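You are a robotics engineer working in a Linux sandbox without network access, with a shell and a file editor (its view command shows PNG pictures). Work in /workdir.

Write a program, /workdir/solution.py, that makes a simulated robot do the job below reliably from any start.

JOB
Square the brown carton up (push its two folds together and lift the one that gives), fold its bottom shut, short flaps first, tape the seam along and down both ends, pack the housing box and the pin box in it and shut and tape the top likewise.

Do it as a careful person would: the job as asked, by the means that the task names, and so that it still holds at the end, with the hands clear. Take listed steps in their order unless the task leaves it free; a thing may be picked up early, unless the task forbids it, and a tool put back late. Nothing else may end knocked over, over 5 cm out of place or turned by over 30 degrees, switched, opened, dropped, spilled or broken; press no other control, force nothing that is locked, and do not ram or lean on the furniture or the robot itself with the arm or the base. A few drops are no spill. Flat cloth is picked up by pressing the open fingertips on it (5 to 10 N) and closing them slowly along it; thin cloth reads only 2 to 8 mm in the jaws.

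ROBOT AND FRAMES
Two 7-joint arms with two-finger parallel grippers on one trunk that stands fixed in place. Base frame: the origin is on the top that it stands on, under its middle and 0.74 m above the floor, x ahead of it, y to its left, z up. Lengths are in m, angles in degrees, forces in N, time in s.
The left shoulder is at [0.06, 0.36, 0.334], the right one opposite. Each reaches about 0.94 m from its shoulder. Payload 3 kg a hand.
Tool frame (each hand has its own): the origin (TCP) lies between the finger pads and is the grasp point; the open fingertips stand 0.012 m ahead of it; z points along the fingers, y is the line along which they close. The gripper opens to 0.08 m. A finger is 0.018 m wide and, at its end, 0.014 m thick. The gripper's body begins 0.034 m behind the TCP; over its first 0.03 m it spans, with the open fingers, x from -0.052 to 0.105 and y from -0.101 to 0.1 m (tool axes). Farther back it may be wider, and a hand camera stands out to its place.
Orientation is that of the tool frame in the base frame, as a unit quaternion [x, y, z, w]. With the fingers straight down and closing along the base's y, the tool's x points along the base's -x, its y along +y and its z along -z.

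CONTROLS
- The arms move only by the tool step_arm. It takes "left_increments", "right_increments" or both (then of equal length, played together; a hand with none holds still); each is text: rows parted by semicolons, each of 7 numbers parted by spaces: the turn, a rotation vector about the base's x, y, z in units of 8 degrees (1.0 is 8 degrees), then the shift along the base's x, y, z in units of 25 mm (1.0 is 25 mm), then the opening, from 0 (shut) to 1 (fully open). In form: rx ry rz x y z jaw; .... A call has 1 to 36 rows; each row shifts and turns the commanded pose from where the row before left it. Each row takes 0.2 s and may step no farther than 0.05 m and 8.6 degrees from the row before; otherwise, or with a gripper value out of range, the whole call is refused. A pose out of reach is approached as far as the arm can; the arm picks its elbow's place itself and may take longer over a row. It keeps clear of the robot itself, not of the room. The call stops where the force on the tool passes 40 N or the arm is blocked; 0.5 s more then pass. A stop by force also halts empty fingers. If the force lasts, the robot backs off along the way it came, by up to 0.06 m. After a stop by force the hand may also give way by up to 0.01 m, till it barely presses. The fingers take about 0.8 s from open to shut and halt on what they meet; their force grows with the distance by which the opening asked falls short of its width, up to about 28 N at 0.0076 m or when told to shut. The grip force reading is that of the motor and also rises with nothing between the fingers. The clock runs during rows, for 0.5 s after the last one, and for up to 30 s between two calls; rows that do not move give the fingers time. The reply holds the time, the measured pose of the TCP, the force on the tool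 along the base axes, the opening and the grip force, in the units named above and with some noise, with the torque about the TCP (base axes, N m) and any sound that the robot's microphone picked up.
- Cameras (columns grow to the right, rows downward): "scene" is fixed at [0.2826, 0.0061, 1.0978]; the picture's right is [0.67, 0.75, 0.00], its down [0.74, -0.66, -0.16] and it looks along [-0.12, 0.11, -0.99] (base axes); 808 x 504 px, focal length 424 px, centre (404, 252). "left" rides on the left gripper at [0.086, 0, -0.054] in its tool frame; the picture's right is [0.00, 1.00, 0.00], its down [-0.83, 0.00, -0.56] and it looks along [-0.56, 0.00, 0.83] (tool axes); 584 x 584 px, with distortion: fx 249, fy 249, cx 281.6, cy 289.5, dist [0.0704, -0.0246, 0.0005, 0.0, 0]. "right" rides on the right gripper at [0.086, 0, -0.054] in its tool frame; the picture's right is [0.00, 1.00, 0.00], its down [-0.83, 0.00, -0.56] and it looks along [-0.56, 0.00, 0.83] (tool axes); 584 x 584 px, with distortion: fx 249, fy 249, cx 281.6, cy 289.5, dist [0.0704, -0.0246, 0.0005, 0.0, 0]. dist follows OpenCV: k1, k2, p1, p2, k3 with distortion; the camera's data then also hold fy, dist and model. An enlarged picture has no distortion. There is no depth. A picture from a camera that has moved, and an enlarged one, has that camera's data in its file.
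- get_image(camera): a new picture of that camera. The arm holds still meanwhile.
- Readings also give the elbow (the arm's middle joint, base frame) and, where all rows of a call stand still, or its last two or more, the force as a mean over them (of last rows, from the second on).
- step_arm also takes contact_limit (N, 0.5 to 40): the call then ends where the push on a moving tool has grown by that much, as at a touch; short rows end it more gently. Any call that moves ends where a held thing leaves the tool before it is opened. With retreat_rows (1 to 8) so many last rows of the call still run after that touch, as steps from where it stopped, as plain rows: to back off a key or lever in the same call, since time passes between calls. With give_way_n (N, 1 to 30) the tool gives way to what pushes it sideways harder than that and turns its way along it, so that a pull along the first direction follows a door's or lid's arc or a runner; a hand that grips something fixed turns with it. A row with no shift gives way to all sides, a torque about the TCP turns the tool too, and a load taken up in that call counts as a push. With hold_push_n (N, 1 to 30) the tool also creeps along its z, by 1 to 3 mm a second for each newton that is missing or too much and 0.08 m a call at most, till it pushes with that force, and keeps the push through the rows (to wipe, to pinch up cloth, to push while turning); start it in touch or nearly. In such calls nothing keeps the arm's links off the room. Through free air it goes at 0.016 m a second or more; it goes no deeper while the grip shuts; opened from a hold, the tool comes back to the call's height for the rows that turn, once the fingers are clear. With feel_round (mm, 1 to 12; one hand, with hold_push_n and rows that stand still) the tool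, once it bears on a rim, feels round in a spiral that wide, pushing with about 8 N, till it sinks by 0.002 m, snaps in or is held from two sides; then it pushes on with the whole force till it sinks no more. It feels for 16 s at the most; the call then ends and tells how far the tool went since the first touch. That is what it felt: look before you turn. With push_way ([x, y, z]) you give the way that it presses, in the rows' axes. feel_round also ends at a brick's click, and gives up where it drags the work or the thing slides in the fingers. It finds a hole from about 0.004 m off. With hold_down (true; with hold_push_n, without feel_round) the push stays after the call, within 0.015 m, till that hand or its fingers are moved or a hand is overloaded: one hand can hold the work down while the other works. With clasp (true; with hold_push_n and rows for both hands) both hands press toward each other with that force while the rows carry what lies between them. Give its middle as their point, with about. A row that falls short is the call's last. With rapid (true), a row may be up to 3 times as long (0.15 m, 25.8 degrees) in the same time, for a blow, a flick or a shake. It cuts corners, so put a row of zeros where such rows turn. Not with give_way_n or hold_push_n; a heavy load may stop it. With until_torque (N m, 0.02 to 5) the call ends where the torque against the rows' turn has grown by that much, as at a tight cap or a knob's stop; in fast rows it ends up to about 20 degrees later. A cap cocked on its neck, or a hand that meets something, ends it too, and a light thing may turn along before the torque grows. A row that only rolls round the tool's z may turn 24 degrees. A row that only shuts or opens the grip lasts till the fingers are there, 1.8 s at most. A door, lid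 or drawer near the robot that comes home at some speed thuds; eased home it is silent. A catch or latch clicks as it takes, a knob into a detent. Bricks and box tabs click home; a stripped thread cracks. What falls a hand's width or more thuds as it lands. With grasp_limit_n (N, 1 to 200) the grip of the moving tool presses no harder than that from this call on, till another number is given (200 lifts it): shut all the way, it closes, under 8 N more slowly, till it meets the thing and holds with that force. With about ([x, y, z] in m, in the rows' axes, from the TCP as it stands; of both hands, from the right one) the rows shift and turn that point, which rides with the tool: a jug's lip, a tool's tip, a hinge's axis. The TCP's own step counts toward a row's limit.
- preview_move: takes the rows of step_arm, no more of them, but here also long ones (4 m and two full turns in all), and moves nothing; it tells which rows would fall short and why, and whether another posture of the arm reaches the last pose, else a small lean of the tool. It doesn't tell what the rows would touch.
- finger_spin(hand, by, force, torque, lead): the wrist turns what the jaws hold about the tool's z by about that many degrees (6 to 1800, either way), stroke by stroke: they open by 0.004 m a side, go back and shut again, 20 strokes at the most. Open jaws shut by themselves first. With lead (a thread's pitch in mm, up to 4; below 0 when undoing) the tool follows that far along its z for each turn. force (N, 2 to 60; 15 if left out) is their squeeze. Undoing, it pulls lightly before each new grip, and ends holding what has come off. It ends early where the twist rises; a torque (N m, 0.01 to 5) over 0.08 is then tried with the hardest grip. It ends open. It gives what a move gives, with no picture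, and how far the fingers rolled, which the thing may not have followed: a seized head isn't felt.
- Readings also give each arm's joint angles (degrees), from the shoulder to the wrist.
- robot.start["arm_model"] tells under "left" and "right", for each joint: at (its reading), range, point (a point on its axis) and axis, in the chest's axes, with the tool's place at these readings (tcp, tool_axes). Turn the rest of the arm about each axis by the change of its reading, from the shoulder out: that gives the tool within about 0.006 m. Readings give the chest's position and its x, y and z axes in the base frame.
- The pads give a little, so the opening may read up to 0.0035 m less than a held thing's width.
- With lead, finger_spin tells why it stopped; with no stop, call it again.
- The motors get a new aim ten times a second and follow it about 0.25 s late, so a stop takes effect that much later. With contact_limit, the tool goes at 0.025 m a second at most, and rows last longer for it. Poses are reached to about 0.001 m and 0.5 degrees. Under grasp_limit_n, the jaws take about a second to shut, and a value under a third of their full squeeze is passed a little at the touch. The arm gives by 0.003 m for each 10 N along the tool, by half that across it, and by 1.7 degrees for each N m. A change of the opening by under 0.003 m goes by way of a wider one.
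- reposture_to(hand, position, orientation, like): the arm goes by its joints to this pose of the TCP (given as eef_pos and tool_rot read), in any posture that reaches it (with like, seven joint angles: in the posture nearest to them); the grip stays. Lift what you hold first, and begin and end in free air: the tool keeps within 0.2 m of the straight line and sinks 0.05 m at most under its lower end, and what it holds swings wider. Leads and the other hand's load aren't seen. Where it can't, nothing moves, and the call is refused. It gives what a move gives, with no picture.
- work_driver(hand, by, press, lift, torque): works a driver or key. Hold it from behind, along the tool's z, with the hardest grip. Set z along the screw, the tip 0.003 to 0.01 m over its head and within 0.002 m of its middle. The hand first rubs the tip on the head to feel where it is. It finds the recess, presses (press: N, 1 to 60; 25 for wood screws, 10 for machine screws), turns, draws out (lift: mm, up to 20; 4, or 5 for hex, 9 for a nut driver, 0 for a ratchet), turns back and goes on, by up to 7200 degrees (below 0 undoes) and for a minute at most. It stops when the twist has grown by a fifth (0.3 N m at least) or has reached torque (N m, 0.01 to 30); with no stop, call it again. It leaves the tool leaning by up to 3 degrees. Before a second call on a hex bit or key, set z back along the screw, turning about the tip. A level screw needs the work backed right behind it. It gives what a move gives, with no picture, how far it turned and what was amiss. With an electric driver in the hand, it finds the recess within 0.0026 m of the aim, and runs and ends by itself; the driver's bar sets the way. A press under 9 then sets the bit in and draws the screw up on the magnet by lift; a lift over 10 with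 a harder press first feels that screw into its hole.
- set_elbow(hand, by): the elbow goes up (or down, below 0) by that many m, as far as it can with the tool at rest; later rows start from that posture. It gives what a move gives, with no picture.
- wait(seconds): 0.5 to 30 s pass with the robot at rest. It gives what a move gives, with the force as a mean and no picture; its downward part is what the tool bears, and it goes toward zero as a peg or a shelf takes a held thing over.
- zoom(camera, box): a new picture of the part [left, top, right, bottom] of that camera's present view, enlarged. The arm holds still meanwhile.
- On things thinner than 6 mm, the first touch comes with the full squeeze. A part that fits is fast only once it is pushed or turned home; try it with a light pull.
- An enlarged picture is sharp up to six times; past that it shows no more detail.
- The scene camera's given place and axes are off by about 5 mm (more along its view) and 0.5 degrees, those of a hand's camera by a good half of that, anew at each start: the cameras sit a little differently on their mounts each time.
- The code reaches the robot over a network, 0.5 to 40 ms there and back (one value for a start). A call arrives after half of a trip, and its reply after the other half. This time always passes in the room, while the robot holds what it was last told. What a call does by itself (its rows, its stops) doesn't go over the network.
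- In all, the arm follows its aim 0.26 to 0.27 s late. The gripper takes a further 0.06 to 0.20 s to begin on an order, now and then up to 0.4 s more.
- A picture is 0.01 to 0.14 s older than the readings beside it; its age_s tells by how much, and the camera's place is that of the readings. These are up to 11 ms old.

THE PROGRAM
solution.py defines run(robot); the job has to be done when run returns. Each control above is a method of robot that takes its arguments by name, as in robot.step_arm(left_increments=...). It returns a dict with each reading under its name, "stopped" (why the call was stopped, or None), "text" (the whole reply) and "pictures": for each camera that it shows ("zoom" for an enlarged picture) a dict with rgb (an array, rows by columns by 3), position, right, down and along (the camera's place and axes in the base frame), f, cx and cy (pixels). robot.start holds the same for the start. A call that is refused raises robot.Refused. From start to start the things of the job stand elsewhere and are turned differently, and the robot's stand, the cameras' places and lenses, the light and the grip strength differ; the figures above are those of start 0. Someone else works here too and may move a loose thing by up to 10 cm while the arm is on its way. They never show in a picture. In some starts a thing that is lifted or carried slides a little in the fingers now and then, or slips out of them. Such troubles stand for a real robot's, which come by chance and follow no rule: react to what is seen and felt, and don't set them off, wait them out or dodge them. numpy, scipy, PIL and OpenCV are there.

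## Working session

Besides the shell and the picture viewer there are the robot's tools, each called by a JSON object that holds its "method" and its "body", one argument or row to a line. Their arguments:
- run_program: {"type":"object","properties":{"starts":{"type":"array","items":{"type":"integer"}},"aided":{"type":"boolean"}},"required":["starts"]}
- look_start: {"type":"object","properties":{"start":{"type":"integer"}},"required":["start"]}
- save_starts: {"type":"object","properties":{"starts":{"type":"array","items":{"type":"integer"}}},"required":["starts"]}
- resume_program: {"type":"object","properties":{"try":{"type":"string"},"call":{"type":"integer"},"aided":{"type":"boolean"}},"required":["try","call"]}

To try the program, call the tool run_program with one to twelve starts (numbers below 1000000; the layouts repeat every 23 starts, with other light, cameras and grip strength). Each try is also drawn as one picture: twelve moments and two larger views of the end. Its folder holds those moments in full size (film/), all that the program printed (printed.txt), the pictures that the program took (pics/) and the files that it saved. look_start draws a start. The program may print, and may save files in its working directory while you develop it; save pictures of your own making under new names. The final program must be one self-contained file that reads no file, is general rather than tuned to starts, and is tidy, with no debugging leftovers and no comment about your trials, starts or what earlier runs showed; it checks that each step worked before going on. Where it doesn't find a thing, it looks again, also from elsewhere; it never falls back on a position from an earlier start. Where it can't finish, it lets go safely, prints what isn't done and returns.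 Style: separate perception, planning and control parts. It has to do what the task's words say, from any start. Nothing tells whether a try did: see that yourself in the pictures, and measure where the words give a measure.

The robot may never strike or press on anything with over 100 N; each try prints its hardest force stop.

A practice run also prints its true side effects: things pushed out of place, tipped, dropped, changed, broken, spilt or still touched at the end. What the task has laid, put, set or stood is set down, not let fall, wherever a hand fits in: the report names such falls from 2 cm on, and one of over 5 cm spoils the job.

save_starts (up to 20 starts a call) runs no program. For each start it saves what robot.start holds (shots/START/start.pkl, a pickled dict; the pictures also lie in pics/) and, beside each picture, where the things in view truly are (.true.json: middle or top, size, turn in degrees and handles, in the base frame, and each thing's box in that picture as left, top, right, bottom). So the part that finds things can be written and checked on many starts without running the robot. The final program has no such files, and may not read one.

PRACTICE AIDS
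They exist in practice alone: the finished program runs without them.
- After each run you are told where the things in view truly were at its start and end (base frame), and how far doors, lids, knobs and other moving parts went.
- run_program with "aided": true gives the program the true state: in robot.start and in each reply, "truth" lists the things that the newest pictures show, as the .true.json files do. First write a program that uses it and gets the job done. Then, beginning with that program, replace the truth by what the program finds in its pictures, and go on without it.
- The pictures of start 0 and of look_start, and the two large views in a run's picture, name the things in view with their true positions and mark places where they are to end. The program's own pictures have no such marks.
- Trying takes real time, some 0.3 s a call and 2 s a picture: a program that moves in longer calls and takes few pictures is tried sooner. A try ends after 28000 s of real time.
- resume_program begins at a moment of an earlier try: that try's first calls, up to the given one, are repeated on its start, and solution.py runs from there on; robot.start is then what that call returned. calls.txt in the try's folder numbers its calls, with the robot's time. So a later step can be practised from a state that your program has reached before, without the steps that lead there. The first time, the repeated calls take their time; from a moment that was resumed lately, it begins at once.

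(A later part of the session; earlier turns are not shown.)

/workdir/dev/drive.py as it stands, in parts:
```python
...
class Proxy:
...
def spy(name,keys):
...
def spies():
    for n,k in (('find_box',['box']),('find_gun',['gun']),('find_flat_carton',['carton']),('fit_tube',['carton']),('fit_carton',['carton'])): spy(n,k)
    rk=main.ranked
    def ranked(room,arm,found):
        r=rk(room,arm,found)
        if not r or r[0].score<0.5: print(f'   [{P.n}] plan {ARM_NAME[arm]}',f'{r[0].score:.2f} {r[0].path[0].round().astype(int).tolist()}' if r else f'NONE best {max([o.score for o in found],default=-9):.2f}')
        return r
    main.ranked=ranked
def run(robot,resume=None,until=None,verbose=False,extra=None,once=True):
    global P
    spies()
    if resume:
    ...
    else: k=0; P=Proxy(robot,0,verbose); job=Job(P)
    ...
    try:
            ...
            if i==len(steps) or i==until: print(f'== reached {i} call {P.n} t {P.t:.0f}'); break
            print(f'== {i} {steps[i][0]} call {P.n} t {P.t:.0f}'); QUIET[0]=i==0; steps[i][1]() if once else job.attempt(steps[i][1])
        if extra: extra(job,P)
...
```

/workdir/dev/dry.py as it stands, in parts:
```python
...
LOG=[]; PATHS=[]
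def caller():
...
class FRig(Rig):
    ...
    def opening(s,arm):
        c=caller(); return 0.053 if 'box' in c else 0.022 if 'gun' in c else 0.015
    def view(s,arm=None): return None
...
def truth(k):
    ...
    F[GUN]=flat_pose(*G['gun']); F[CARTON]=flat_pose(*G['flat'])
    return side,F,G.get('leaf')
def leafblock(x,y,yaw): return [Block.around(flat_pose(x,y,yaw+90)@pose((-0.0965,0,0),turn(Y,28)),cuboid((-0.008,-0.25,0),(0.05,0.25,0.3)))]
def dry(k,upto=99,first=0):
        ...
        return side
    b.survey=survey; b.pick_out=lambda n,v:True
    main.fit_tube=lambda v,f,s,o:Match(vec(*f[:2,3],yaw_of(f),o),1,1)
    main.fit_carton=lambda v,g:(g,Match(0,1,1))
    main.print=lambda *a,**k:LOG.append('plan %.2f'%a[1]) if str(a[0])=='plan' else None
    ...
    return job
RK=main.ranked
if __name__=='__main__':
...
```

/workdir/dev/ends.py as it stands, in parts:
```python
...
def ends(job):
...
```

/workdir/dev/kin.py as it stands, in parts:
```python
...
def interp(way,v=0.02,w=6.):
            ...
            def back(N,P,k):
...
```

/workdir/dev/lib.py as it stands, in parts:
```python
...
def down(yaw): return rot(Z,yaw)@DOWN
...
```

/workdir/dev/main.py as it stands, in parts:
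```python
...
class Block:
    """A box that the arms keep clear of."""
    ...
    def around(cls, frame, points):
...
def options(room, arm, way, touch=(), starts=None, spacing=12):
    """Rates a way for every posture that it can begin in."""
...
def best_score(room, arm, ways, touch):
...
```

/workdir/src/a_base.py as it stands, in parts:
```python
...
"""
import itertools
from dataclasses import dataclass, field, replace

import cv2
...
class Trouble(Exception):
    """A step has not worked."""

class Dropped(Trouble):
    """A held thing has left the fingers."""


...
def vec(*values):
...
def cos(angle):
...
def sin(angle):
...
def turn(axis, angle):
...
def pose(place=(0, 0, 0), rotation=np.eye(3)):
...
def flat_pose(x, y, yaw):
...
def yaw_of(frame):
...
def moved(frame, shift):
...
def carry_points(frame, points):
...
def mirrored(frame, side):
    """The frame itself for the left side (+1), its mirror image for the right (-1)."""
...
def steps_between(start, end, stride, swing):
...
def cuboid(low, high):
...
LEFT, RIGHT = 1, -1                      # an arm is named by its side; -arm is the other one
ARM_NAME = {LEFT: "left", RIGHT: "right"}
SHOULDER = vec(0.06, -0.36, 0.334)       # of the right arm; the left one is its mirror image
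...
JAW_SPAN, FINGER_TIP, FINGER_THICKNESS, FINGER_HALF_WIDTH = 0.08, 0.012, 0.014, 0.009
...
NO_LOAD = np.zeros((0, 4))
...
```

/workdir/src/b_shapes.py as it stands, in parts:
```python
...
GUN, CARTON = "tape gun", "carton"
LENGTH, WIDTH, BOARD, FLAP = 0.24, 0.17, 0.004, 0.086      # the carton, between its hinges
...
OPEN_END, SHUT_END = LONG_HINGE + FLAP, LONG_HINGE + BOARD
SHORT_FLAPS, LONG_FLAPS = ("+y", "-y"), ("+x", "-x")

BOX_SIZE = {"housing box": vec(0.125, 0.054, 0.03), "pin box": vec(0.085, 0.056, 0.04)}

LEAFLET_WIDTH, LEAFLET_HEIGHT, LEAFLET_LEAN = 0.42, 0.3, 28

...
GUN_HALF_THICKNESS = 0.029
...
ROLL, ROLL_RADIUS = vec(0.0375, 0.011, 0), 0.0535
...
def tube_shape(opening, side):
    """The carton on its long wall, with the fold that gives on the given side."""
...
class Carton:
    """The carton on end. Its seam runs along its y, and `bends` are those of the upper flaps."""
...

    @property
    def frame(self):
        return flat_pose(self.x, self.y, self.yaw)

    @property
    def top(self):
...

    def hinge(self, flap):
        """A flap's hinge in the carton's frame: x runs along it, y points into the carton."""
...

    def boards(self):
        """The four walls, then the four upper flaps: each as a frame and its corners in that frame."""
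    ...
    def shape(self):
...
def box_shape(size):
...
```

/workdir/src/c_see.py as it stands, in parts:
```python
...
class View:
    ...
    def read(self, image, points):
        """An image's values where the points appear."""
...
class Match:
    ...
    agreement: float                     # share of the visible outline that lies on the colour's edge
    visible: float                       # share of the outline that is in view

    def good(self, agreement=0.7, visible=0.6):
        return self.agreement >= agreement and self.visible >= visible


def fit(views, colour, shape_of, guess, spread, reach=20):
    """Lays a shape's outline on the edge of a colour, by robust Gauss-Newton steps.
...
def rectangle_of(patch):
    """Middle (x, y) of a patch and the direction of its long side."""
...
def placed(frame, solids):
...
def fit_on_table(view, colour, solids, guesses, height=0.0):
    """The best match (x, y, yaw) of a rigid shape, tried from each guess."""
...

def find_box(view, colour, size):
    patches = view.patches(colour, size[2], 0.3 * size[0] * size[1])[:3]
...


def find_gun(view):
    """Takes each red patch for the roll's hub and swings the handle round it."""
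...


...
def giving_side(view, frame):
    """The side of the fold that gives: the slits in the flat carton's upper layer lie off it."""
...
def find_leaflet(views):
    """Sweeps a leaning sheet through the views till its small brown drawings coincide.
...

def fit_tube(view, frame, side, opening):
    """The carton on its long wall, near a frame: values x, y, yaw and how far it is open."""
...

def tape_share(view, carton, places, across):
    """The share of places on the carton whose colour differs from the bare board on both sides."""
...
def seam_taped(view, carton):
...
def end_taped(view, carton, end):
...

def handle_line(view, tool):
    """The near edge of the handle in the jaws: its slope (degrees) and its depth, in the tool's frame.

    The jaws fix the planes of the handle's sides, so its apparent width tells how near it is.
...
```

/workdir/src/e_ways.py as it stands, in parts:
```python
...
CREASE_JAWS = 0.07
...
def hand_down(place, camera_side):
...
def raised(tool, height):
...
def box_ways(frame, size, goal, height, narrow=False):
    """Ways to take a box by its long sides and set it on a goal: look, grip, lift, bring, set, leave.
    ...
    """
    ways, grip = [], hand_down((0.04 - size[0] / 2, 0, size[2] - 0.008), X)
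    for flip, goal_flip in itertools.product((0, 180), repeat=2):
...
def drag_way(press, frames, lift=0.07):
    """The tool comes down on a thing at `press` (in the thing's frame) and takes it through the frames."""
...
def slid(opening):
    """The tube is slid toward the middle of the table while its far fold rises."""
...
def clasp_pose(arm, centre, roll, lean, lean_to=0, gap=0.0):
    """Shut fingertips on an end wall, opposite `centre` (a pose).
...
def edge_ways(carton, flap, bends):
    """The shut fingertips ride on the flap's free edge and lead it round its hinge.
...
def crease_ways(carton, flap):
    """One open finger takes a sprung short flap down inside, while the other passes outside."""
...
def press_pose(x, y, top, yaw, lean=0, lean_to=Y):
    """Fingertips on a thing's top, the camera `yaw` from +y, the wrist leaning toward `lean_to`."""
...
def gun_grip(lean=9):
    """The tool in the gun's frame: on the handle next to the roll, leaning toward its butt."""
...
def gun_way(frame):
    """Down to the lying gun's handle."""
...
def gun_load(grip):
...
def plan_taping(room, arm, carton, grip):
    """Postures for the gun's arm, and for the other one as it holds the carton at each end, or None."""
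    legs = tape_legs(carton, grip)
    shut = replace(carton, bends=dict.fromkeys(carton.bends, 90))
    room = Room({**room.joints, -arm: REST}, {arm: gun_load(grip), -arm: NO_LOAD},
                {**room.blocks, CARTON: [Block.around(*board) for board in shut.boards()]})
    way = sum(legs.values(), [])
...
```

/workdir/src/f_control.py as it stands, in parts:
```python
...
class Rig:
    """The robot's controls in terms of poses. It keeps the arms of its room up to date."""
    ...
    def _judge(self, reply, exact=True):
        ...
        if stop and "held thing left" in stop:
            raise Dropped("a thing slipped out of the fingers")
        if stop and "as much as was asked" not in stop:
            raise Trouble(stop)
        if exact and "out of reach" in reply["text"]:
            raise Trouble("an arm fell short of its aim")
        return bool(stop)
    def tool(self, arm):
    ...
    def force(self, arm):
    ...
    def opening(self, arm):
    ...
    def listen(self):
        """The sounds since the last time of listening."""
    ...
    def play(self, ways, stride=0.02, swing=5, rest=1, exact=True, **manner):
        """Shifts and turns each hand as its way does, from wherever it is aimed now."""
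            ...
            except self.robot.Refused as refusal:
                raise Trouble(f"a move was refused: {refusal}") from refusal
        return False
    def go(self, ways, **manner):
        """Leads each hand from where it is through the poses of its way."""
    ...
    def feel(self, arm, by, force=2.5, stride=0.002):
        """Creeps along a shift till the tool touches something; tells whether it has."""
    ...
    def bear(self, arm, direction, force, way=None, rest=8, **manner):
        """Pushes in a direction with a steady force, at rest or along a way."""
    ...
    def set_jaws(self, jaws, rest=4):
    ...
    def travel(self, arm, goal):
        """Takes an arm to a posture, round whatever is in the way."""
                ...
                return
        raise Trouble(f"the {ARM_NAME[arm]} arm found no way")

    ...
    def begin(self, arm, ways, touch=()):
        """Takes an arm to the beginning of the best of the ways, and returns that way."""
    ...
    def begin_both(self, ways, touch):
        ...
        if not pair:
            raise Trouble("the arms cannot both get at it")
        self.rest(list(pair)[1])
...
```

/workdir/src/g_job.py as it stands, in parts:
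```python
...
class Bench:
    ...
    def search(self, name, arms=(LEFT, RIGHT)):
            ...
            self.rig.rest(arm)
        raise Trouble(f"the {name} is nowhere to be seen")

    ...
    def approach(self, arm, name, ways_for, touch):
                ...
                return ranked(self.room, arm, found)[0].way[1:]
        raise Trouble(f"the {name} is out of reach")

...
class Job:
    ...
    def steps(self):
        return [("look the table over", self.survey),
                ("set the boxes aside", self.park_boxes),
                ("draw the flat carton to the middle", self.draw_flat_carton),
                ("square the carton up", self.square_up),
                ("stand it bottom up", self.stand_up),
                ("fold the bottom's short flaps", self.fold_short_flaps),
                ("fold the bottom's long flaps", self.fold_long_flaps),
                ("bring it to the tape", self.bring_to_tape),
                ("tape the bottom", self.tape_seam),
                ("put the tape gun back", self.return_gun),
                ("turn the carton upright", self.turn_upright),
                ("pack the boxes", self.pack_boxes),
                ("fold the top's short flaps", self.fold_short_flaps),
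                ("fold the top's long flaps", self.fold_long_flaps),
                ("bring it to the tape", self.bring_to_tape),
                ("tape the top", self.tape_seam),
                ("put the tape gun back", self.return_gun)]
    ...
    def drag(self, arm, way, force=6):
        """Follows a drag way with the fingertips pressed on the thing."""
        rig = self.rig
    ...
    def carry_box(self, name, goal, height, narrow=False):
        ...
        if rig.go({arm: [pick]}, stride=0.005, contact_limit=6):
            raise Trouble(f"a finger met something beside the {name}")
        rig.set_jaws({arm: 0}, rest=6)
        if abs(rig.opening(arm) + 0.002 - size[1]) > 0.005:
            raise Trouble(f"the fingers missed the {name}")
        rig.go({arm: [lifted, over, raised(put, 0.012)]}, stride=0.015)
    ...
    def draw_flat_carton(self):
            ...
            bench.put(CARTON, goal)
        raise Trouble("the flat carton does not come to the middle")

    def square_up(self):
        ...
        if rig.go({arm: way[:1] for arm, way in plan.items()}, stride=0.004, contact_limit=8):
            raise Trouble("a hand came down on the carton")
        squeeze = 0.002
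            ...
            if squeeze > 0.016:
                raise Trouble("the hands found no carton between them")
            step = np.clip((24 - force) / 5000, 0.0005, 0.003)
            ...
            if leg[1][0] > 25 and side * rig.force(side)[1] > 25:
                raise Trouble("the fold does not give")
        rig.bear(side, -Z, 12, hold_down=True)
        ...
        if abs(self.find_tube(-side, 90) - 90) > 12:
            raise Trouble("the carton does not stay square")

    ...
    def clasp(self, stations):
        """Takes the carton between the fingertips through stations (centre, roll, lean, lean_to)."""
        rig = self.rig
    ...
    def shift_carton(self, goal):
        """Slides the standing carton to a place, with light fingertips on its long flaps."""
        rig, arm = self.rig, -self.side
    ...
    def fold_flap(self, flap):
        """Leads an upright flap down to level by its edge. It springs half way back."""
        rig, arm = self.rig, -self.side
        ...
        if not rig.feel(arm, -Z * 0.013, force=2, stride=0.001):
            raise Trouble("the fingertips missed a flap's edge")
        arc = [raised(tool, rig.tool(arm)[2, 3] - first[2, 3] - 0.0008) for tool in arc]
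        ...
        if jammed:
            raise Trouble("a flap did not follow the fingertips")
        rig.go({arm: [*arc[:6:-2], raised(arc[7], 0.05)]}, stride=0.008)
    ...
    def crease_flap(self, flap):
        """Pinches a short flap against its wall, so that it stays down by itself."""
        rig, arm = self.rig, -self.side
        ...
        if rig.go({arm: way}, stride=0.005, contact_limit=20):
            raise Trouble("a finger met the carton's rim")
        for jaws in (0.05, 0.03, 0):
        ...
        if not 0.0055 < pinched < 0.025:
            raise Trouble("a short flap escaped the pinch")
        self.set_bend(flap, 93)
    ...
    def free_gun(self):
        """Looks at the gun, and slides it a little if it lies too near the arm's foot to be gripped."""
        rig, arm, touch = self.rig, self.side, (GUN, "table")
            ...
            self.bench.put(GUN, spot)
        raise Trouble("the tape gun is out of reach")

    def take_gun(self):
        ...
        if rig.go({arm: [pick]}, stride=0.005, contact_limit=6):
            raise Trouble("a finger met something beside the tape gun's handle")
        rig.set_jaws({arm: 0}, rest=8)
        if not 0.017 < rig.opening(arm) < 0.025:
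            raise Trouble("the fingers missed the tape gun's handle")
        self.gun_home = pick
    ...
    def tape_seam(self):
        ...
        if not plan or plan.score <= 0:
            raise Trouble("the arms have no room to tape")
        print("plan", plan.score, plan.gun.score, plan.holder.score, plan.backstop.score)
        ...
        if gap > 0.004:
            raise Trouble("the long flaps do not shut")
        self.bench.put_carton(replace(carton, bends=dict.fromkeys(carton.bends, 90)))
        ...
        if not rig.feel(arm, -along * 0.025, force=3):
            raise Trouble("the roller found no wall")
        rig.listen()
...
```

```bash
cd /workdir; cp -r src src_ctx8; python3 - <<'E'
s=open('src/c_see.py').read()
s=s[:s.index('\n\ndef handle_line')]
old=s[s.index('def find_box'):s.index('def find_gun')]
new='''def find_box(view, colour, size, floor=0.0):
    patches = view.patches(colour, floor + size[2], 0.3 * size[0] * size[1])[:3]
    return fit_on_table(view, colour, box_shape(size), [rectangle_of(patch) for patch in patches], floor)


'''
s=s.replace(old,new)
old=s[s.index('def fit_tube'):s.index('def tape_share')]
new='''def brown_shifts(view, place):
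    """Shifts that lead from a place to itself and to the middle of each large brown patch at its height."""
    return [np.zeros(2)] + [rectangle_of(patch)[:2] - place[:2] for patch in view.patches("brown", place[2], 0.02)[:2]]


def first_good(matches):
    """The first of the matches that leaves no doubt, or else the best one."""
    seen = []
    for match in matches:
        if match.good(0.85):
            return match
        seen.append(match)
    return max(seen, key=lambda match: match.agreement * min(match.visible, 0.6))


def fit_tube(view, frame, side, opening):
    """The carton on its long wall, near a frame: values x, y, yaw and how far it is open."""
    def shape_of(values, _):
        return placed(flat_pose(*values[:3]), tube_shape(values[3], side))
    middle = carry_points(frame, tube_shape(opening, side)[0].mean(0))
    return first_good(fit([view], "brown", shape_of, (*frame[:2, 3] + shift, yaw_of(frame), guess), (0.04, 0.04, 15, 10), 40)
                      for shift in brown_shifts(view, middle) for guess in dict.fromkeys((opening, 2, 20, 50, 90)))


def fit_carton(view, guess, doubts=()):
    """The standing carton near a guess, and how well it matches. `doubts` are flaps that may be up or down."""
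    def carton_of(values):
        return Carton(*values[:3], guess.middle, values[3], dict(zip(guess.bends, values[4:])))

    def match_with(shift, bends):
        return fit([view], "brown", lambda values, _: carton_of(values).shape(),
                   [*vec(guess.x, guess.y) + shift, guess.yaw, guess.shear, *bends.values()],
                   [0.04, 0.04, 15, 3 if max(bends.values()) > 80 else 10, *(6 if 10 < b < 80 else 1 for b in bends.values())], 40)

    states = [guess.bends] + [{**guess.bends, flap: SPRUNG if guess.bends[flap] < 20 else 0} for flap in doubts]
    match = first_good(max((match_with(shift, bends) for bends in states), key=lambda m: m.agreement)
                       for shift in brown_shifts(view, vec(guess.x, guess.y, guess.top)))
    return carton_of(match.values), match


'''
s=s.replace(old,new)
open('src/c_see.py','w').write(s)
s=open('src/b_shapes.py').read()
s=s.replace('''SHORT_FLAPS, LONG_FLAPS = ("+y", "-y"), ("+x", "-x")
''','''SHORT_FLAPS, LONG_FLAPS = ("+y", "-y"), ("+x", "-x")
SPRUNG, CREASED = 46, 95                                    # where a flap rests once folded level, and once pinched
''')
s=s.replace('''BOX_SIZE = {"housing box": vec(0.125, 0.054, 0.03), "pin box": vec(0.085, 0.056, 0.04)}
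''','''BOX_SIZE = {"housing box": vec(0.125, 0.054, 0.03), "pin box": vec(0.085, 0.056, 0.04)}
BOX_COLOUR = {"housing box": "blue", "pin box": "green"}
''')
s=s.replace('''    def hinge(self, flap):''','''    @property
    def shut(self):
        return replace(self, bends=dict.fromkeys(self.bends, 90.0))

    def hinge(self, flap):''')
open('src/b_shapes.py','w').write(s)
s=open('src/e_ways.py').read()
s=s.replace('''    shut = replace(carton, bends=dict.fromkeys(carton.bends, 90))
''','').replace("for board in shut.boards()]})","for board in carton.shut.boards()]})")
s=s.replace("size[2] - 0.008), X)","size[2] - 0.006), X)")
open('src/e_ways.py','w').write(s)
E
cat > src/g_bench.py <<'E'
# ======================================================================================
# The job: keeping track of the things
# ======================================================================================

GUN_EXTENT = cuboid((-0.154, -0.063, 0), (0.154, 0.063, 2 * GUN_HALF_THICKNESS))
FLAT_EXTENT = cuboid((-OPEN_END, -(LENGTH + WIDTH) / 2, 0), (OPEN_END, (LENGTH + WIDTH) / 2, 3 * BOARD))


class Bench:
    """Knows where the things are, and looks for them."""

    def __init__(self, rig):
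        self.rig, self.room = rig, rig.room
        self.frames = {}                 # of the boxes, the gun and the flat carton
        self.sizes = dict(BOX_SIZE)      # as each box lies
        self.side = None                 # of the fold that gives; the tape gun lies there too
        self.tube, self.opening = None, 0.0
        self.carton = None

    def put(self, name, frame):
        extent = {GUN: GUN_EXTENT, CARTON: FLAT_EXTENT}[name] if name not in self.sizes else box_shape(self.sizes[name])[0]
        self.frames[name] = frame
        self.room.blocks[name] = [Block.around(frame, extent)]

    def put_tube(self, frame, opening):
        self.tube, self.opening = frame, opening
        self.room.blocks[CARTON] = [Block.around(frame, tube_shape(opening, self.side)[0])]

    def put_carton(self, carton):
        self.carton = carton
        self.room.blocks[CARTON] = [Block.around(*board) for board in carton.boards()]

    def view_from(self, arm, tools):
        self.rig.begin(arm, [[tool] for tool in tools])
        return self.rig.view(arm)

    def view_over(self, arm, place, height):
        sides = [turn(Z, yaw) @ X for yaw in range(0, 360, 45)]
        return self.view_from(arm, [hand_down(vec(*place[:2], height) + 0.02 * side, side) for side in sides])

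    def overviews(self, arm):
        """A view ahead, and one over the arm's own side of the table."""
        return [self.view_from(arm, [hand_down((0.32, arm * 0.13, 0.52), -X)]),
                self.view_from(arm, [hand_down((0.27, arm * 0.36, 0.48), X)])]

    # ---- what lies on the table

    def pick_out(self, name, views, floor=0.0):
        """Notes where a thing is if one of the views shows it well, and tells whether one does."""
        def best(find, *details):
            return max((find(view, *details) for view in views), key=lambda m: m.agreement * m.visible)

        if name in self.sizes:
            lies = [self.sizes[name]] + [BOX_SIZE[name][order] for order in ([0, 1, 2], [0, 2, 1], [1, 2, 0])]
            match = first_good(replace(best(find_box, BOX_COLOUR[name], size, floor), size=size) for size in lies)
        else:
            match = best(find_gun if name == GUN else find_flat_carton)
        if not match.good(0.6):
            return False
        if name in self.sizes:
            self.sizes[name] = match.size
        self.put(name, raised(flat_pose(*match.values), floor))
        return True

    def search(self, name):
        """Looks for a thing from place after place."""
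        self.rig.rest(LEFT, RIGHT)
        if self.pick_out(name, [self.rig.view()]):
            return
        for arm in ARM_NAME:
            for place in ((0.2, 0), (0.25, arm * 0.3), (0.2, arm * 0.6), (0, arm * 0.6), (0.45, arm * 0.3)):
                if self.pick_out(name, [self.view_over(arm, place, 0.47)]):
                    return
            self.rig.rest(arm)
        raise Trouble(f"the {name} is nowhere to be seen")

    def survey(self):
        views = [view for arm in ARM_NAME for view in self.overviews(arm)]
        if leaflet := find_leaflet(views[::2]):
            frame, first, last = leaflet
            self.room.blocks["leaflet"] = [Block.around(frame, cuboid((-0.008, first, 0), (0.05, last, LEAFLET_HEIGHT)))]
        for name in (*BOX_SIZE, GUN, CARTON):
            if not self.pick_out(name, views):
                self.search(name)
        self.side = LEFT if sum(giving_side(view, self.frames[CARTON]) for view in views) > 0 else RIGHT

    def look_at(self, arm, name):
        if not self.pick_out(name, [self.view_over(arm, self.frames[name][:2, 3] + (0.03, 0), 0.36)]):
            self.search(name)
        return self.frames[name]

    def approach(self, arm, name, ways_for, touch):
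        """Brings a hand over a thing, looks at it from there, and returns the way for where it is.

        There is no way (None) if it is not where it was thought to be.
        """
        self.rig.begin(arm, ways_for(self.frames[name]), touch)
        if not self.pick_out(name, [self.rig.view(arm)], self.frames[name][2, 3]):
            self.search(name)
            return None
        here = self.rig.tool(arm)
        near = [way for way in ways_for(self.frames[name]) if steps_between(here, way[0], 0.025, 12) == 1]
        found = ranked(self.room, arm, [option for way in near for option in
                                        options(self.room, arm, [here, *way], touch, self.room.joints[arm][None])])
        return found[0].way[1:] if found else None

    # ---- the carton

    def find_tube(self):
        """Looks at the carton on its long wall, and tells how far it is open."""
        arm, middle = -self.side, carry_points(self.tube, tube_shape(self.opening, self.side)[0].mean(0))
        for height in (0.39, 0.5):
            tools = [hand_down((x, middle[1] + y, height), X) for x in (0.33, 0.37) for y in (0, arm * 0.04)]
            match = fit_tube(self.view_from(arm, tools), self.tube, self.side, self.opening)
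            if match.good():
                self.put_tube(flat_pose(*match.values[:3]), match.values[3])
                return self.opening
        raise Trouble("the carton is not to be seen")

    def find_carton(self, doubts=()):
        """Looks at the standing carton from above, and returns the view."""
        for above in (0.17, 0.28):
            view = self.view_over(-self.side, (self.carton.x, self.carton.y), self.carton.middle + OPEN_END + above)
            carton, match = fit_carton(view, self.carton, doubts)
            if match.good():
                self.put_carton(carton)
                return view
        raise Trouble("the carton is not to be seen")

    def packed(self, name, floor):
        """Whether a box lies in the carton's middle, clear of where the short flaps swing."""
        view, carton = self.find_carton(), self.carton
        match = find_box(view, BOX_COLOUR[name], self.sizes[name], floor)
        frame = raised(flat_pose(*match.values), floor)
        corners = carry_points(np.linalg.inv(carton.frame) @ frame, box_shape(self.sizes[name])[0])
        reach = np.abs(corners).max(0)
        if match.good(0.5, 0.4) and reach[0] < WIDTH / 2 + 0.015 and reach[1] < LENGTH / 2:
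            self.put(name, frame)
            return reach[1] < LENGTH / 2 - FLAP + 0.008
        return False

    def taped(self):
        """Whether tape lies along the whole seam and down both ends."""
        if not seam_taped(self.find_carton(), self.carton):
            return False
        for end in (self.side, -self.side):
            place = vec(0, end * 0.17, self.carton.top + 0.1)
            tools = [self.carton.frame @ hand_down(place, turn(Z, yaw) @ Y * end) for yaw in (0, 30, -30, 50, -50)]
            if not end_taped(self.view_from(-self.side, tools), self.carton, end):
                return False
        return True
E
rm src/g_job.py; cat > src/h_job.py <<'E'
# ======================================================================================
# The job: its steps
# ======================================================================================

WORK_X = 0.2                             # the carton is worked on here, between the arms and clear of the post
ASIDE = {"housing box": (0.25, 0.268), "pin box": (0.265, 0.358)}      # on the side away from the gun
OVERBEND = 136                           # the walls keep square once they have been this far
PINCH = 0.011                            # the jaws' aim as they crease a short flap


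class Job:
    """Each step begins from what the bench knows, so it can be taken up again after a trouble."""

    def __init__(self, robot):
        self.rig = Rig(robot)
        self.room, self.bench = self.rig.room, Bench(self.rig)
        self.gun_home = None             # where the gun belongs, while it is away from there
        self.stack = {}                  # the heights of the boxes in the carton

    @property
    def side(self):
        return self.bench.side

    @property
    def carton(self):
        return self.bench.carton

    def steps(self):
        return [("look the table over", self.survey),
                ("set the boxes aside", self.park_boxes),
                ("square the carton up", self.square_up),
                ("stand it bottom up", self.stand_up),
                ("fold the bottom's short flaps", self.fold_short_flaps),
                ("fold the bottom's long flaps", self.fold_long_flaps),
                ("tape the bottom", self.tape),
                ("turn the carton upright", self.turn_upright),
                ("pack the boxes", self.pack_boxes),
                ("fold the top's short flaps", self.fold_short_flaps),
                ("fold the top's long flaps", self.fold_long_flaps),
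                ("tape the top", self.tape)]

    def do(self):
        steps = self.steps()
        while steps and self.attempt(*steps[0]):
            del steps[0]
        with suppress(Trouble):
            self.rig.rest(LEFT, RIGHT)
        print("Not done: " + "; ".join(name for name, _ in steps) + "." if steps else "The carton is packed and taped.")

    def attempt(self, name, step):
        for _ in range(5):
            try:
                step()
                return True
            except Trouble as trouble:
                print(f"While trying to {name}: {trouble}.")
                self.let_go()
        return False

    def let_go(self):
        """Opens the hands a little and lifts them clear."""
        rig = self.rig
        for arm in ARM_NAME:
            self.room.loads[arm] = NO_LOAD
            with suppress(Trouble):
                if rig.opening(arm) > 0.004:
                    rig.set_jaws({arm: min(max(rig.opening(arm) + 0.012, 0.06), JAW_SPAN)})
                if rig.tool(arm)[2, 3] < 0.3:
                    rig.shift(arm, Z * min(0.32 - rig.tool(arm)[2, 3], 0.18), stride=0.01, exact=False)
        for arm in ARM_NAME:
            with suppress(Trouble):
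                rig.rest(arm)

    def survey(self):
        self.rig.go({arm: [raised(self.rig.tool(arm), max(0.48 - self.rig.tool(arm)[2, 3], 0))] for arm in ARM_NAME},
                    stride=0.04, exact=False)
        self.rig.rest(LEFT, RIGHT)
        self.bench.survey()
        self.rig.rest(-self.side)

    def drag(self, arm, way, force=6, reach=0.02):
        """Follows a drag way with the fingertips pressed on the thing."""
        rig = self.rig
        if rig.go({arm: [way[0], raised(way[1], 0.012)]}, stride=0.01, contact_limit=10) or not rig.feel(arm, -Z * reach):
            raise Trouble("the fingertips did not find what they were to drag")
        rig.bear(arm, -Z, force)
        rig.bear(arm, -Z, force, way[1:-1], rest=1, stride=0.01, swing=2.5)
        rig.shift(arm, way[-1][:3, 3] - way[-2][:3, 3])

    # ---- the boxes

    def park_boxes(self):
        for name in sorted(BOX_SIZE, key=lambda name: -self.bench.frames[name][0, 3]):
            goal = mirrored(flat_pose(*ASIDE[name], 0), -self.side)
            if not np.allclose(self.bench.frames[name], goal):
                self.carry_box(name, goal, 0.045)

    def pack_boxes(self):
        bench = self.bench
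        for name in sorted(set(BOX_SIZE) - set(self.stack), key=lambda name: bench.sizes[name][2]):
            floor = BOARD + sum(self.stack.values())
            for _ in range(3):
                if bench.packed(name, floor):
                    break
                self.rig.rest(-self.side)
                self.carry_box(name, raised(self.carton.frame, floor), self.carton.middle + OPEN_END + 0.015, narrow=True)
                self.rig.rest(self.side)
            else:
                raise Trouble(f"the {name} does not lie in the carton's middle")
            self.stack[name] = bench.sizes[name][2]

    def reach_box(self, name, goal, height, narrow):
        """Brings the hand over a box and returns the way to carry it. One out of reach is dragged out first."""
        rig, bench, arm, touch = self.rig, self.bench, self.side, (name, "table") + (CARTON,) * narrow

        def grip_ways(frame):
            return box_ways(frame, bench.sizes[name], goal, height, narrow)

        def drag_ways(frame):
            start = flat_pose(*frame[:2, 3], 0)
            out = flat_pose(WORK_X, np.clip(start[1, 3], -0.15, 0.15), 0)
            return [drag_way(press_pose(0, 0, bench.sizes[name][2], yaw, 35, turn(Z, arm * toward) @ X), [start, out])
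                    for yaw in (0, 180, 180 - arm * 90) for toward in (0, 45)]

        for _ in range(5):
            if best_score(self.room, arm, grip_ways(bench.frames[name]), touch) > (0 if narrow else 0.08):
                rig.set_jaws({arm: JAW_SPAN - 0.004})
                if way := bench.approach(arm, name, grip_ways, touch):
                    return way
            elif way := bench.approach(arm, name, drag_ways, touch):
                rig.set_jaws({arm: 0})
                self.drag(arm, way)
                bench.put(name, moved(bench.frames[name], way[-2][:3, 3] - way[1][:3, 3]))
        raise Trouble(f"the {name} is out of reach")

    def carry_box(self, name, goal, height, narrow=False):
        rig, arm = self.rig, self.side
        above, pick, lifted, over, put, away = self.reach_box(name, goal, height, narrow)
        width = self.bench.sizes[name][1]
        rig.go({arm: [above, raised(pick, 0.055)]})
        if rig.go({arm: [pick]}, stride=0.005, contact_limit=6):
            raise Trouble(f"a finger met something beside the {name}")
        rig.set_jaws({arm: 0}, rest=6)
        if abs(rig.opening(arm) + 0.002 - width) > 0.005:
            raise Trouble(f"the fingers missed the {name}")
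        try:
            self.set_down(arm, [lifted, over, put])
        except Blocked:
            self.set_down(arm, [raised(rig.tool(arm), lifted[2, 3] - rig.tool(arm)[2, 3]), lifted, pick])
            raise
        rig.set_jaws({arm: width + 0.01})
        self.bench.put(name, goal)
        rig.go({arm: [raised(put, 0.03), away]})

    def set_down(self, arm, way):
        """Takes what the hand holds along a way, and lowers it at the end till it stands."""
        self.rig.go({arm: [*way[:-1], raised(way[-1], 0.016)]}, stride=0.015)
        if not self.rig.feel(arm, -Z * 0.028):
            raise Blocked("a held thing found no ground")

    # ---- squaring up

    def square_up(self):
        if self.bench.tube is None or self.bench.find_tube() < 25:
            self.draw_flat_carton()
        if self.bench.opening < 78:
            self.raise_walls(self.bench.opening)
            self.rig.rest(self.side)
            self.bench.find_tube()
        if abs(self.bench.opening - 90) > 12:
            raise Trouble("the carton does not stay square")

    def draw_flat_carton(self):
        side, arm, bench = self.side, -self.side, self.bench
        goal, to_tube = flat_pose(WORK_X + 0.005, side * (WIDTH / 2 - 0.055), 0), pose(-Y * side * WIDTH / 2)
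        self.rig.rest(side)
        frame = bench.look_at(arm, CARTON) if bench.tube is None else bench.tube @ np.linalg.inv(to_tube)
        for _ in range(4):
            frames = [frame, flat_pose(WORK_X, 0.6 * frame[1, 3] + 0.4 * goal[1, 3], 0), goal]
            presses = [press_pose(x, -side * y, 3 * BOARD, yaw) for x in (0, 0.05) for y in (0.05, 0.11) for yaw in range(0, 360, 90)]
            way = self.rig.begin(arm, [drag_way(press, frames) for press in presses], (CARTON, "table"))
            self.rig.set_jaws({arm: JAW_SPAN})
            self.drag(arm, way)
            bench.put(CARTON, goal)
            frame = bench.look_at(arm, CARTON)
            if steps_between(frame, goal, 0.012, 3) == 1:
                return bench.put_tube(frame @ to_tube, 2)
        raise Trouble("the flat carton does not come to the middle")

    def raise_walls(self, first):
        """Pushes the two folds together and lifts the one that gives, from an opening to past square."""
        rig, side = self.rig, self.side
        tube = moved(self.bench.tube, -side * slid(first))

        def ways(*stations):
            return {arm: [tube @ mirrored(hand(*station), side) for station in stations]
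                    for arm, hand in ((-side, stop_pose), (side, lift_pose))}

        openings = [first] + [opening for opening in (5, 10, 20, 30, 40, 50, 60, 70, 80, 93) if opening > first]
        plan = ways((first, -0.015), *((opening, 0) for opening in openings))
        plan[side] += ways((110, 0), (OVERBEND, 0))[side]
        rig.begin_both({arm: [raised(way[0], 0.05), *way] for arm, way in plan.items()}, (CARTON, "table"))
        rig.set_jaws({-side: 0.06, side: 0})
        if rig.go({arm: way[:1] for arm, way in plan.items()}, stride=0.005, contact_limit=8):
            raise Trouble("a hand came down on the carton")
        squeeze, needed = 0.002, 21 if first < 25 else 2
        rig.go(ways((first, squeeze)), stride=0.004, rest=3)
        while (force := side * rig.force(side)[1]) < needed:
            if squeeze > 0.016:
                raise Trouble("the hands found no carton between them")
            step = np.clip((needed + 3 - force) / 5000, 0.0005, 0.003)
            rig.play(ways((first, squeeze), (first, squeeze + step)), rest=3)
            squeeze += step
        eased = np.interp(openings, (5, 10, 20, 30, 40), (0, 0.0005, 0.002, 0.004, 0.005))
        stations = list(zip(openings, squeeze - eased + eased[0]))
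        for leg in zip(stations, stations[1:]):
            rig.play(ways(*leg), stride=0.005, rest=3)
            if leg[1][0] > 25 and side * rig.force(side)[1] > 25:
                raise Trouble("the fold does not give")
        self.bench.put_tube(moved(tube, side * slid(90)), 90)
        rig.bear(side, -Z, 12, hold_down=True)
        rig.go({-side: [moved(rig.tool(-side), -side * Y * 0.01), moved(rig.tool(-side), -side * Y * 0.035 + Z * 0.02)]}, stride=0.005)
        rig.rest(-side)
        arc = ways(*((opening, 0) for opening in np.linspace(93, OVERBEND, 7)))[side]
        rig.bear(side, -Z, 12, arc, rest=45, stride=0.005)
        rig.play({side: [arc[-1], *(raised(tool, 0.008) for tool in arc[::-1]), raised(arc[0], 0.05)]}, stride=0.004)

    # ---- turning it over

    def clasp(self, stations):
        """Takes the carton between the fingertips through stations (centre, roll, lean, lean_to)."""
        rig = self.rig

        def off(arm, station):
            return raised(clasp_pose(arm, *station, gap=0.016), 0.012)

        ways = {arm: [clasp_pose(arm, *station) for station in stations] for arm in ARM_NAME}
        rig.set_jaws(dict.fromkeys(ARM_NAME, 0))
        rig.begin_both({arm: [off(arm, stations[0]), *way, off(arm, stations[-1])] for arm, way in ways.items()}, (CARTON,))
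        rig.go({arm: [clasp_pose(arm, *stations[0], gap=gap) for gap in (0.008, 0.002)] for arm in ARM_NAME}, stride=0.004)
        rig.go({arm: [] for arm in ARM_NAME}, rest=10, clasp=True, hold_push_n=10)
        span = [left[1, 3] - right[1, 3] for left, right in ((rig.tool(LEFT), rig.tool(RIGHT)), (ways[LEFT][0], ways[RIGHT][0]))]
        if abs(span[0] - span[1]) > 0.012:
            raise Trouble("the hands found no carton between them")
        rig.play(ways, stride=0.01, clasp=True, hold_push_n=10)
        rig.go({arm: [moved(rig.tool(arm), arm * Y * 0.008), moved(rig.tool(arm), arm * Y * 0.018 + Z * 0.012)]
                for arm in ARM_NAME}, stride=0.004)

    def stand_up(self):
        if not self.carton:
            start, air, end = raised(self.bench.tube, WIDTH / 2 + BOARD), pose((0.235, 0, 0.19)), pose((WORK_X, 0, OPEN_END))
            roll = 97 * self.side
            try:
                self.clasp([(start, 0, 26, 8), (raised(start, 0.03), 0, 26, 8)]
                           + [(air, part, 26, 8) for part in np.linspace(0, roll, 11)]
                           + [(raised(end, 0.02), roll, 26, 8), (end, roll, 26, 8)])
            except Trouble:
                self.let_go()
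                self.bench.find_tube()
                raise
            self.bench.put_carton(Carton(WORK_X, 0, 0, OPEN_END))
        self.rig.rest(self.side)
        self.bench.find_carton()

    def shift_carton(self, goal):
        """Slides the standing carton to a place, with light fingertips on its long flaps."""
        rig, arm = self.rig, -self.side
        for tries in range(6):
            carton, slack = self.carton, 1 + tries / 3
            if steps_between(carton.frame, goal, 0.004 * slack, 1.2 * slack) == 1:
                return
            above = 0.045 * cos(carton.bends["+x"]) / sin(carton.bends["+x"])
            presses = [press_pose(0, 0, carton.top + above, yaw) for yaw in (0, 180)]
            way = rig.begin(arm, [drag_way(press, [carton.frame, goal]) for press in presses], (CARTON,))
            rig.set_jaws({arm: JAW_SPAN})
            self.drag(arm, way, force=5, reach=0.02 + above)
            self.bench.put_carton(replace(carton, x=goal[0, 3], y=goal[1, 3], yaw=yaw_of(goal)))
            self.bench.find_carton()
        raise Trouble("the carton does not come to its place")

    def turn_upright(self):
        below, middle = 0.019, SHUT_END + 0.0015
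        if self.carton.middle > middle:
            self.bench.find_carton()
            self.shift_carton(flat_pose(WORK_X, 0, 0))
            start, air = raised(self.carton.frame, self.carton.middle - below), pose((0.235, 0, 0.18))
            end = pose((WORK_X, 0, middle + below))
            self.clasp([(start, 176, 27, 9), (raised(start, 0.025), 176, 27, 9)]
                       + [(air, roll, 27, 9) for roll in np.linspace(176, -18, 21)]
                       + [(raised(end, 0.03), -18, 27, 20), (end, -18, 27, 20)])
            self.bench.put_carton(Carton(WORK_X, 0, 0, middle))
        self.rig.rest(self.side)
        self.bench.find_carton()

    # ---- the flaps

    def fold_short_flaps(self):
        self.bench.find_carton(doubts=[flap for flap in SHORT_FLAPS if self.carton.bends[flap] < 80])
        for flap in SHORT_FLAPS:
            if self.carton.bends[flap] < 20:
                self.fold_flap(flap)
            if self.carton.bends[flap] < 80:
                self.crease_flap(flap)

    def fold_long_flaps(self):
        self.bench.find_carton(doubts=LONG_FLAPS)
        for flap in LONG_FLAPS:
            if self.carton.bends[flap] < 20:
                self.fold_flap(flap)

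    def fold_flap(self, flap):
        """Leads an upright flap down to level by its edge. It springs half way back."""
        rig, arm = self.rig, -self.side
        ways = [[raised(way[0], 0.03), *way] for way in edge_ways(self.carton, flap, range(0, 91, 5))]
        _, first, *arc = rig.begin(arm, ways, (CARTON,))
        rig.set_jaws({arm: 0})
        rig.go({arm: [raised(first, 0.006)]}, stride=0.01)
        if not rig.feel(arm, -Z * 0.013, force=2, stride=0.001):
            raise Trouble("the fingertips missed a flap's edge")
        arc = [raised(tool, rig.tool(arm)[2, 3] - first[2, 3] - 0.0008) for tool in arc]
        if rig.go({arm: arc}, stride=0.004, rest=3, contact_limit=25):
            raise Trouble("a flap is in the way of another")
        rig.go({arm: [*arc[:6:-2], raised(arc[7], 0.05)]}, stride=0.008)
        self.carton.bends[flap] = SPRUNG
        self.bench.find_carton(doubts=[flap])
        if self.carton.bends[flap] < 20:
            raise Trouble("a flap did not follow the fingertips")

    def crease_flap(self, flap):
        """Pinches a short flap against its wall, so that it stays down by itself."""
        rig, arm = self.rig, -self.side
        way = rig.begin(arm, [[raised(way[0], 0.04), *way] for way in crease_ways(self.carton, flap)], (CARTON,))
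        rig.set_jaws({arm: CREASE_JAWS})
        if rig.go({arm: way}, stride=0.005, contact_limit=20):
            raise Trouble("a finger met the carton's rim")
        for jaws, rest in ((0.05, 3), (0.03, 3), (PINCH, 12)):
            rig.set_jaws({arm: jaws}, rest)
        pinched = rig.opening(arm)
        for jaws in (0.03, 0.05, CREASE_JAWS):
            rig.set_jaws({arm: jaws}, rest=2)
        rig.go({arm: [way[-3], way[-5], raised(way[-5], 0.1)]}, stride=0.008)
        if not PINCH + 0.0003 < pinched < 0.02:
            raise Trouble("a short flap escaped the pinch")
        self.carton.bends[flap] = CREASED
        self.bench.find_carton()

    # ---- the tape

    def tape(self):
        if self.gun_home is not None:
            self.take_gun()
            self.return_gun()
        if self.carton.bends["+x"] > 80 and self.bench.taped():
            return
        self.bench.find_carton()
        self.bring_to_tape()
        plan = plan_taping(self.room, self.side, self.carton, gun_grip())
        if not plan or plan.score <= 0:
            raise Trouble("the arms have no room to tape")
        if self.hold(plan.holder, JAW_SPAN, 25) > 0.004:
            raise Trouble("the long flaps do not shut")
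        self.take_gun()
        try:
            self.run_tape(plan)
        except Blocked:
            self.break_off()
            raise
        self.return_gun()
        if not self.bench.taped():
            raise Trouble("the tape does not lie along the seam and down both ends")

    def bring_to_tape(self):
        def rating(carton):
            plan = plan_taping(self.room, self.side, carton, gun_grip())
            return plan.score if plan else -1

        places = [replace(self.carton, x=x, y=0.024 * self.side, yaw=self.side - 2, shear=0) for x in (0.205, 0.19, 0.18)]
        self.shift_carton(max(places, key=rating).frame)

    def hold(self, option, jaws, force):
        """The free hand presses on the carton's top and keeps that up. Returns how high over the top it stays."""
        rig, arm = self.rig, -self.side
        rig.travel(arm, option.path[0])
        rig.set_jaws({arm: jaws})
        press = option.way[-1]
        rig.go({arm: [raised(press, 0.006)]}, stride=0.005, contact_limit=30)
        rig.bear(arm, -Z, force, rest=12, hold_down=True)
        return rig.tool(arm)[2, 3] - press[2, 3]

    def run_tape(self, plan):
        """Rolls the gun up one end, along the seam and down the other end, and tips it to cut."""
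        rig, arm, legs, along = self.rig, self.side, plan.legs, self.carton.frame[:3, 1]

        def roll(leg, direction, force, **manner):
            rig.bear(arm, direction, force)
            rig.bear(arm, direction, force, legs[leg], **{"rest": 1, "stride": 0.004, "swing": 2, **manner})

        flaps_up = self.room.blocks[CARTON]
        self.room.blocks[CARTON] = [Block.around(*board) for board in self.carton.shut.boards()]
        try:
            rig.travel(arm, plan.gun.path[0])
            rig.go({arm: legs["near"]}, stride=0.005)
            if not rig.feel(arm, -along * 0.025, force=3):
                raise Blocked("the roller found no wall")
            roll("up", -along, 7)
            rig.play({arm: legs["over"]}, stride=0.003)
            roll("lock", -Z, 8)
        except Trouble:
            self.room.blocks[CARTON] = flaps_up
            raise
        self.bench.put_carton(self.carton.shut)
        rig.shift(-arm, Z * 0.012, stride=0.004)
        rig.rest(-arm)
        roll("along", -Z, 8, stride=0.005)
        self.hold(plan.backstop, 0, 20)
        roll("end", -Z, 8)
        rig.play({arm: legs["round"]}, stride=0.003)
        roll("down", along, 6)
        rig.listen()
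        roll("cut", along, 6, rest=6, swing=1.5)
        if "snap" not in rig.listen():
            raise Blocked("the tape was not cut")
        rig.play({arm: legs["away"]}, stride=0.005)
        rig.shift(-arm, Z * 0.03, stride=0.006)
        rig.rest(-arm)

    def break_off(self):
        """Draws the gun up and away from the carton till its tape parts, and puts it back."""
        rig, arm = self.rig, self.side
        outward = np.sign(rig.tool(arm)[1, 3] - self.carton.y) * Y
        rig.shift(arm, outward * 0.02 + Z * 0.02, stride=0.005, exact=False)
        rig.shift(arm, X * 0.1 + Z * 0.13, stride=0.005, exact=False)
        if rig.tool(-arm)[2, 3] < 0.3:
            rig.shift(-arm, Z * 0.08, stride=0.006, exact=False)
        self.return_gun()

    def free_gun(self):
        """Looks at the gun, and slides it a little if it lies too near the arm's foot to be gripped."""
        rig, arm, touch = self.rig, self.side, (GUN, "table")
        for _ in range(3):
            frame = self.bench.look_at(arm, GUN)
            outward = frame[:2, 3] - (SHOULDER[0], -arm * SHOULDER[1])
            spots = [frame] + [moved(frame, np.r_[outward / np.linalg.norm(outward) * by, 0]) for by in (0.02, 0.03, 0.06)]
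            spot = next((spot for spot in spots if best_score(self.room, arm, [gun_way(spot)], touch) > 0.2), None)
            if spot is frame:
                return frame
            if spot is None:
                break
            presses = [press_pose(*ROLL[:2], 2 * GUN_HALF_THICKNESS, yaw, lean, X) for yaw in (0, 90, 180) for lean in (15, 35)]
            way = rig.begin(arm, [drag_way(press, [frame, spot], 0.03) for press in presses], touch)
            rig.set_jaws({arm: 0})
            self.drag(arm, way, force=8)
            self.bench.put(GUN, spot)
        raise Trouble("the tape gun is out of reach")

    def take_gun(self):
        rig, arm, frame = self.rig, self.side, self.free_gun()
        above, pick = rig.begin(arm, [gun_way(frame)], (GUN, "table"))
        rig.set_jaws({arm: 0.06})
        if rig.go({arm: [pick]}, stride=0.005, contact_limit=6):
            raise Trouble("a finger met something beside the tape gun's handle")
        rig.set_jaws({arm: 0}, rest=8)
        if not 0.017 < rig.opening(arm) < 0.025:
            raise Trouble("the fingers missed the tape gun's handle")
        if self.gun_home is None:
            self.gun_home = frame
        del self.room.blocks[GUN]
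        self.room.loads[arm] = gun_load(gun_grip())
        rig.go({arm: [above]}, stride=0.01)

    def return_gun(self):
        rig, arm = self.rig, self.side
        self.set_down(arm, rig.begin(arm, [gun_way(self.gun_home)], ("table",)))
        rig.set_jaws({arm: 0.06}, rest=6)
        self.room.loads[arm] = NO_LOAD
        self.bench.put(GUN, self.gun_home)
        self.gun_home = None
        rig.shift(arm, Z * 0.05)
        rig.rest(arm)


def run(robot):
    Job(robot).do()
E
python3 - <<'E'
import re
s=open('/workdir/src/a_base.py').read()
s=s.replace("import itertools\n","import itertools\nfrom contextlib import suppress\n")
s=s.replace('''class Dropped(Trouble):
    """A held thing has left the fingers."""
''','''class Blocked(Trouble):
    """A move could not be made as planned. What the hand holds is still in it."""
''')
open('/workdir/src/a_base.py','w').write(s)
s=open('/workdir/src/f_control.py').read()
s=s.replace('raise Dropped(','raise Trouble(').replace('raise Trouble(stop)','raise Blocked(stop)').replace('raise Trouble("an arm fell','raise Blocked("an arm fell').replace('raise Trouble(f"a move was','raise Blocked(f"a move was').replace('raise Trouble(f"the {ARM_NAME','raise Blocked(f"the {ARM_NAME').replace('raise Trouble("the arms cannot','raise Blocked("the arms cannot')
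open('/workdir/src/f_control.py','w').write(s)
s=open('/workdir/src/c_see.py').read()
s=s.replace('''    visible: float                       # share of the outline that is in view
''','''    visible: float                       # share of the outline that is in view
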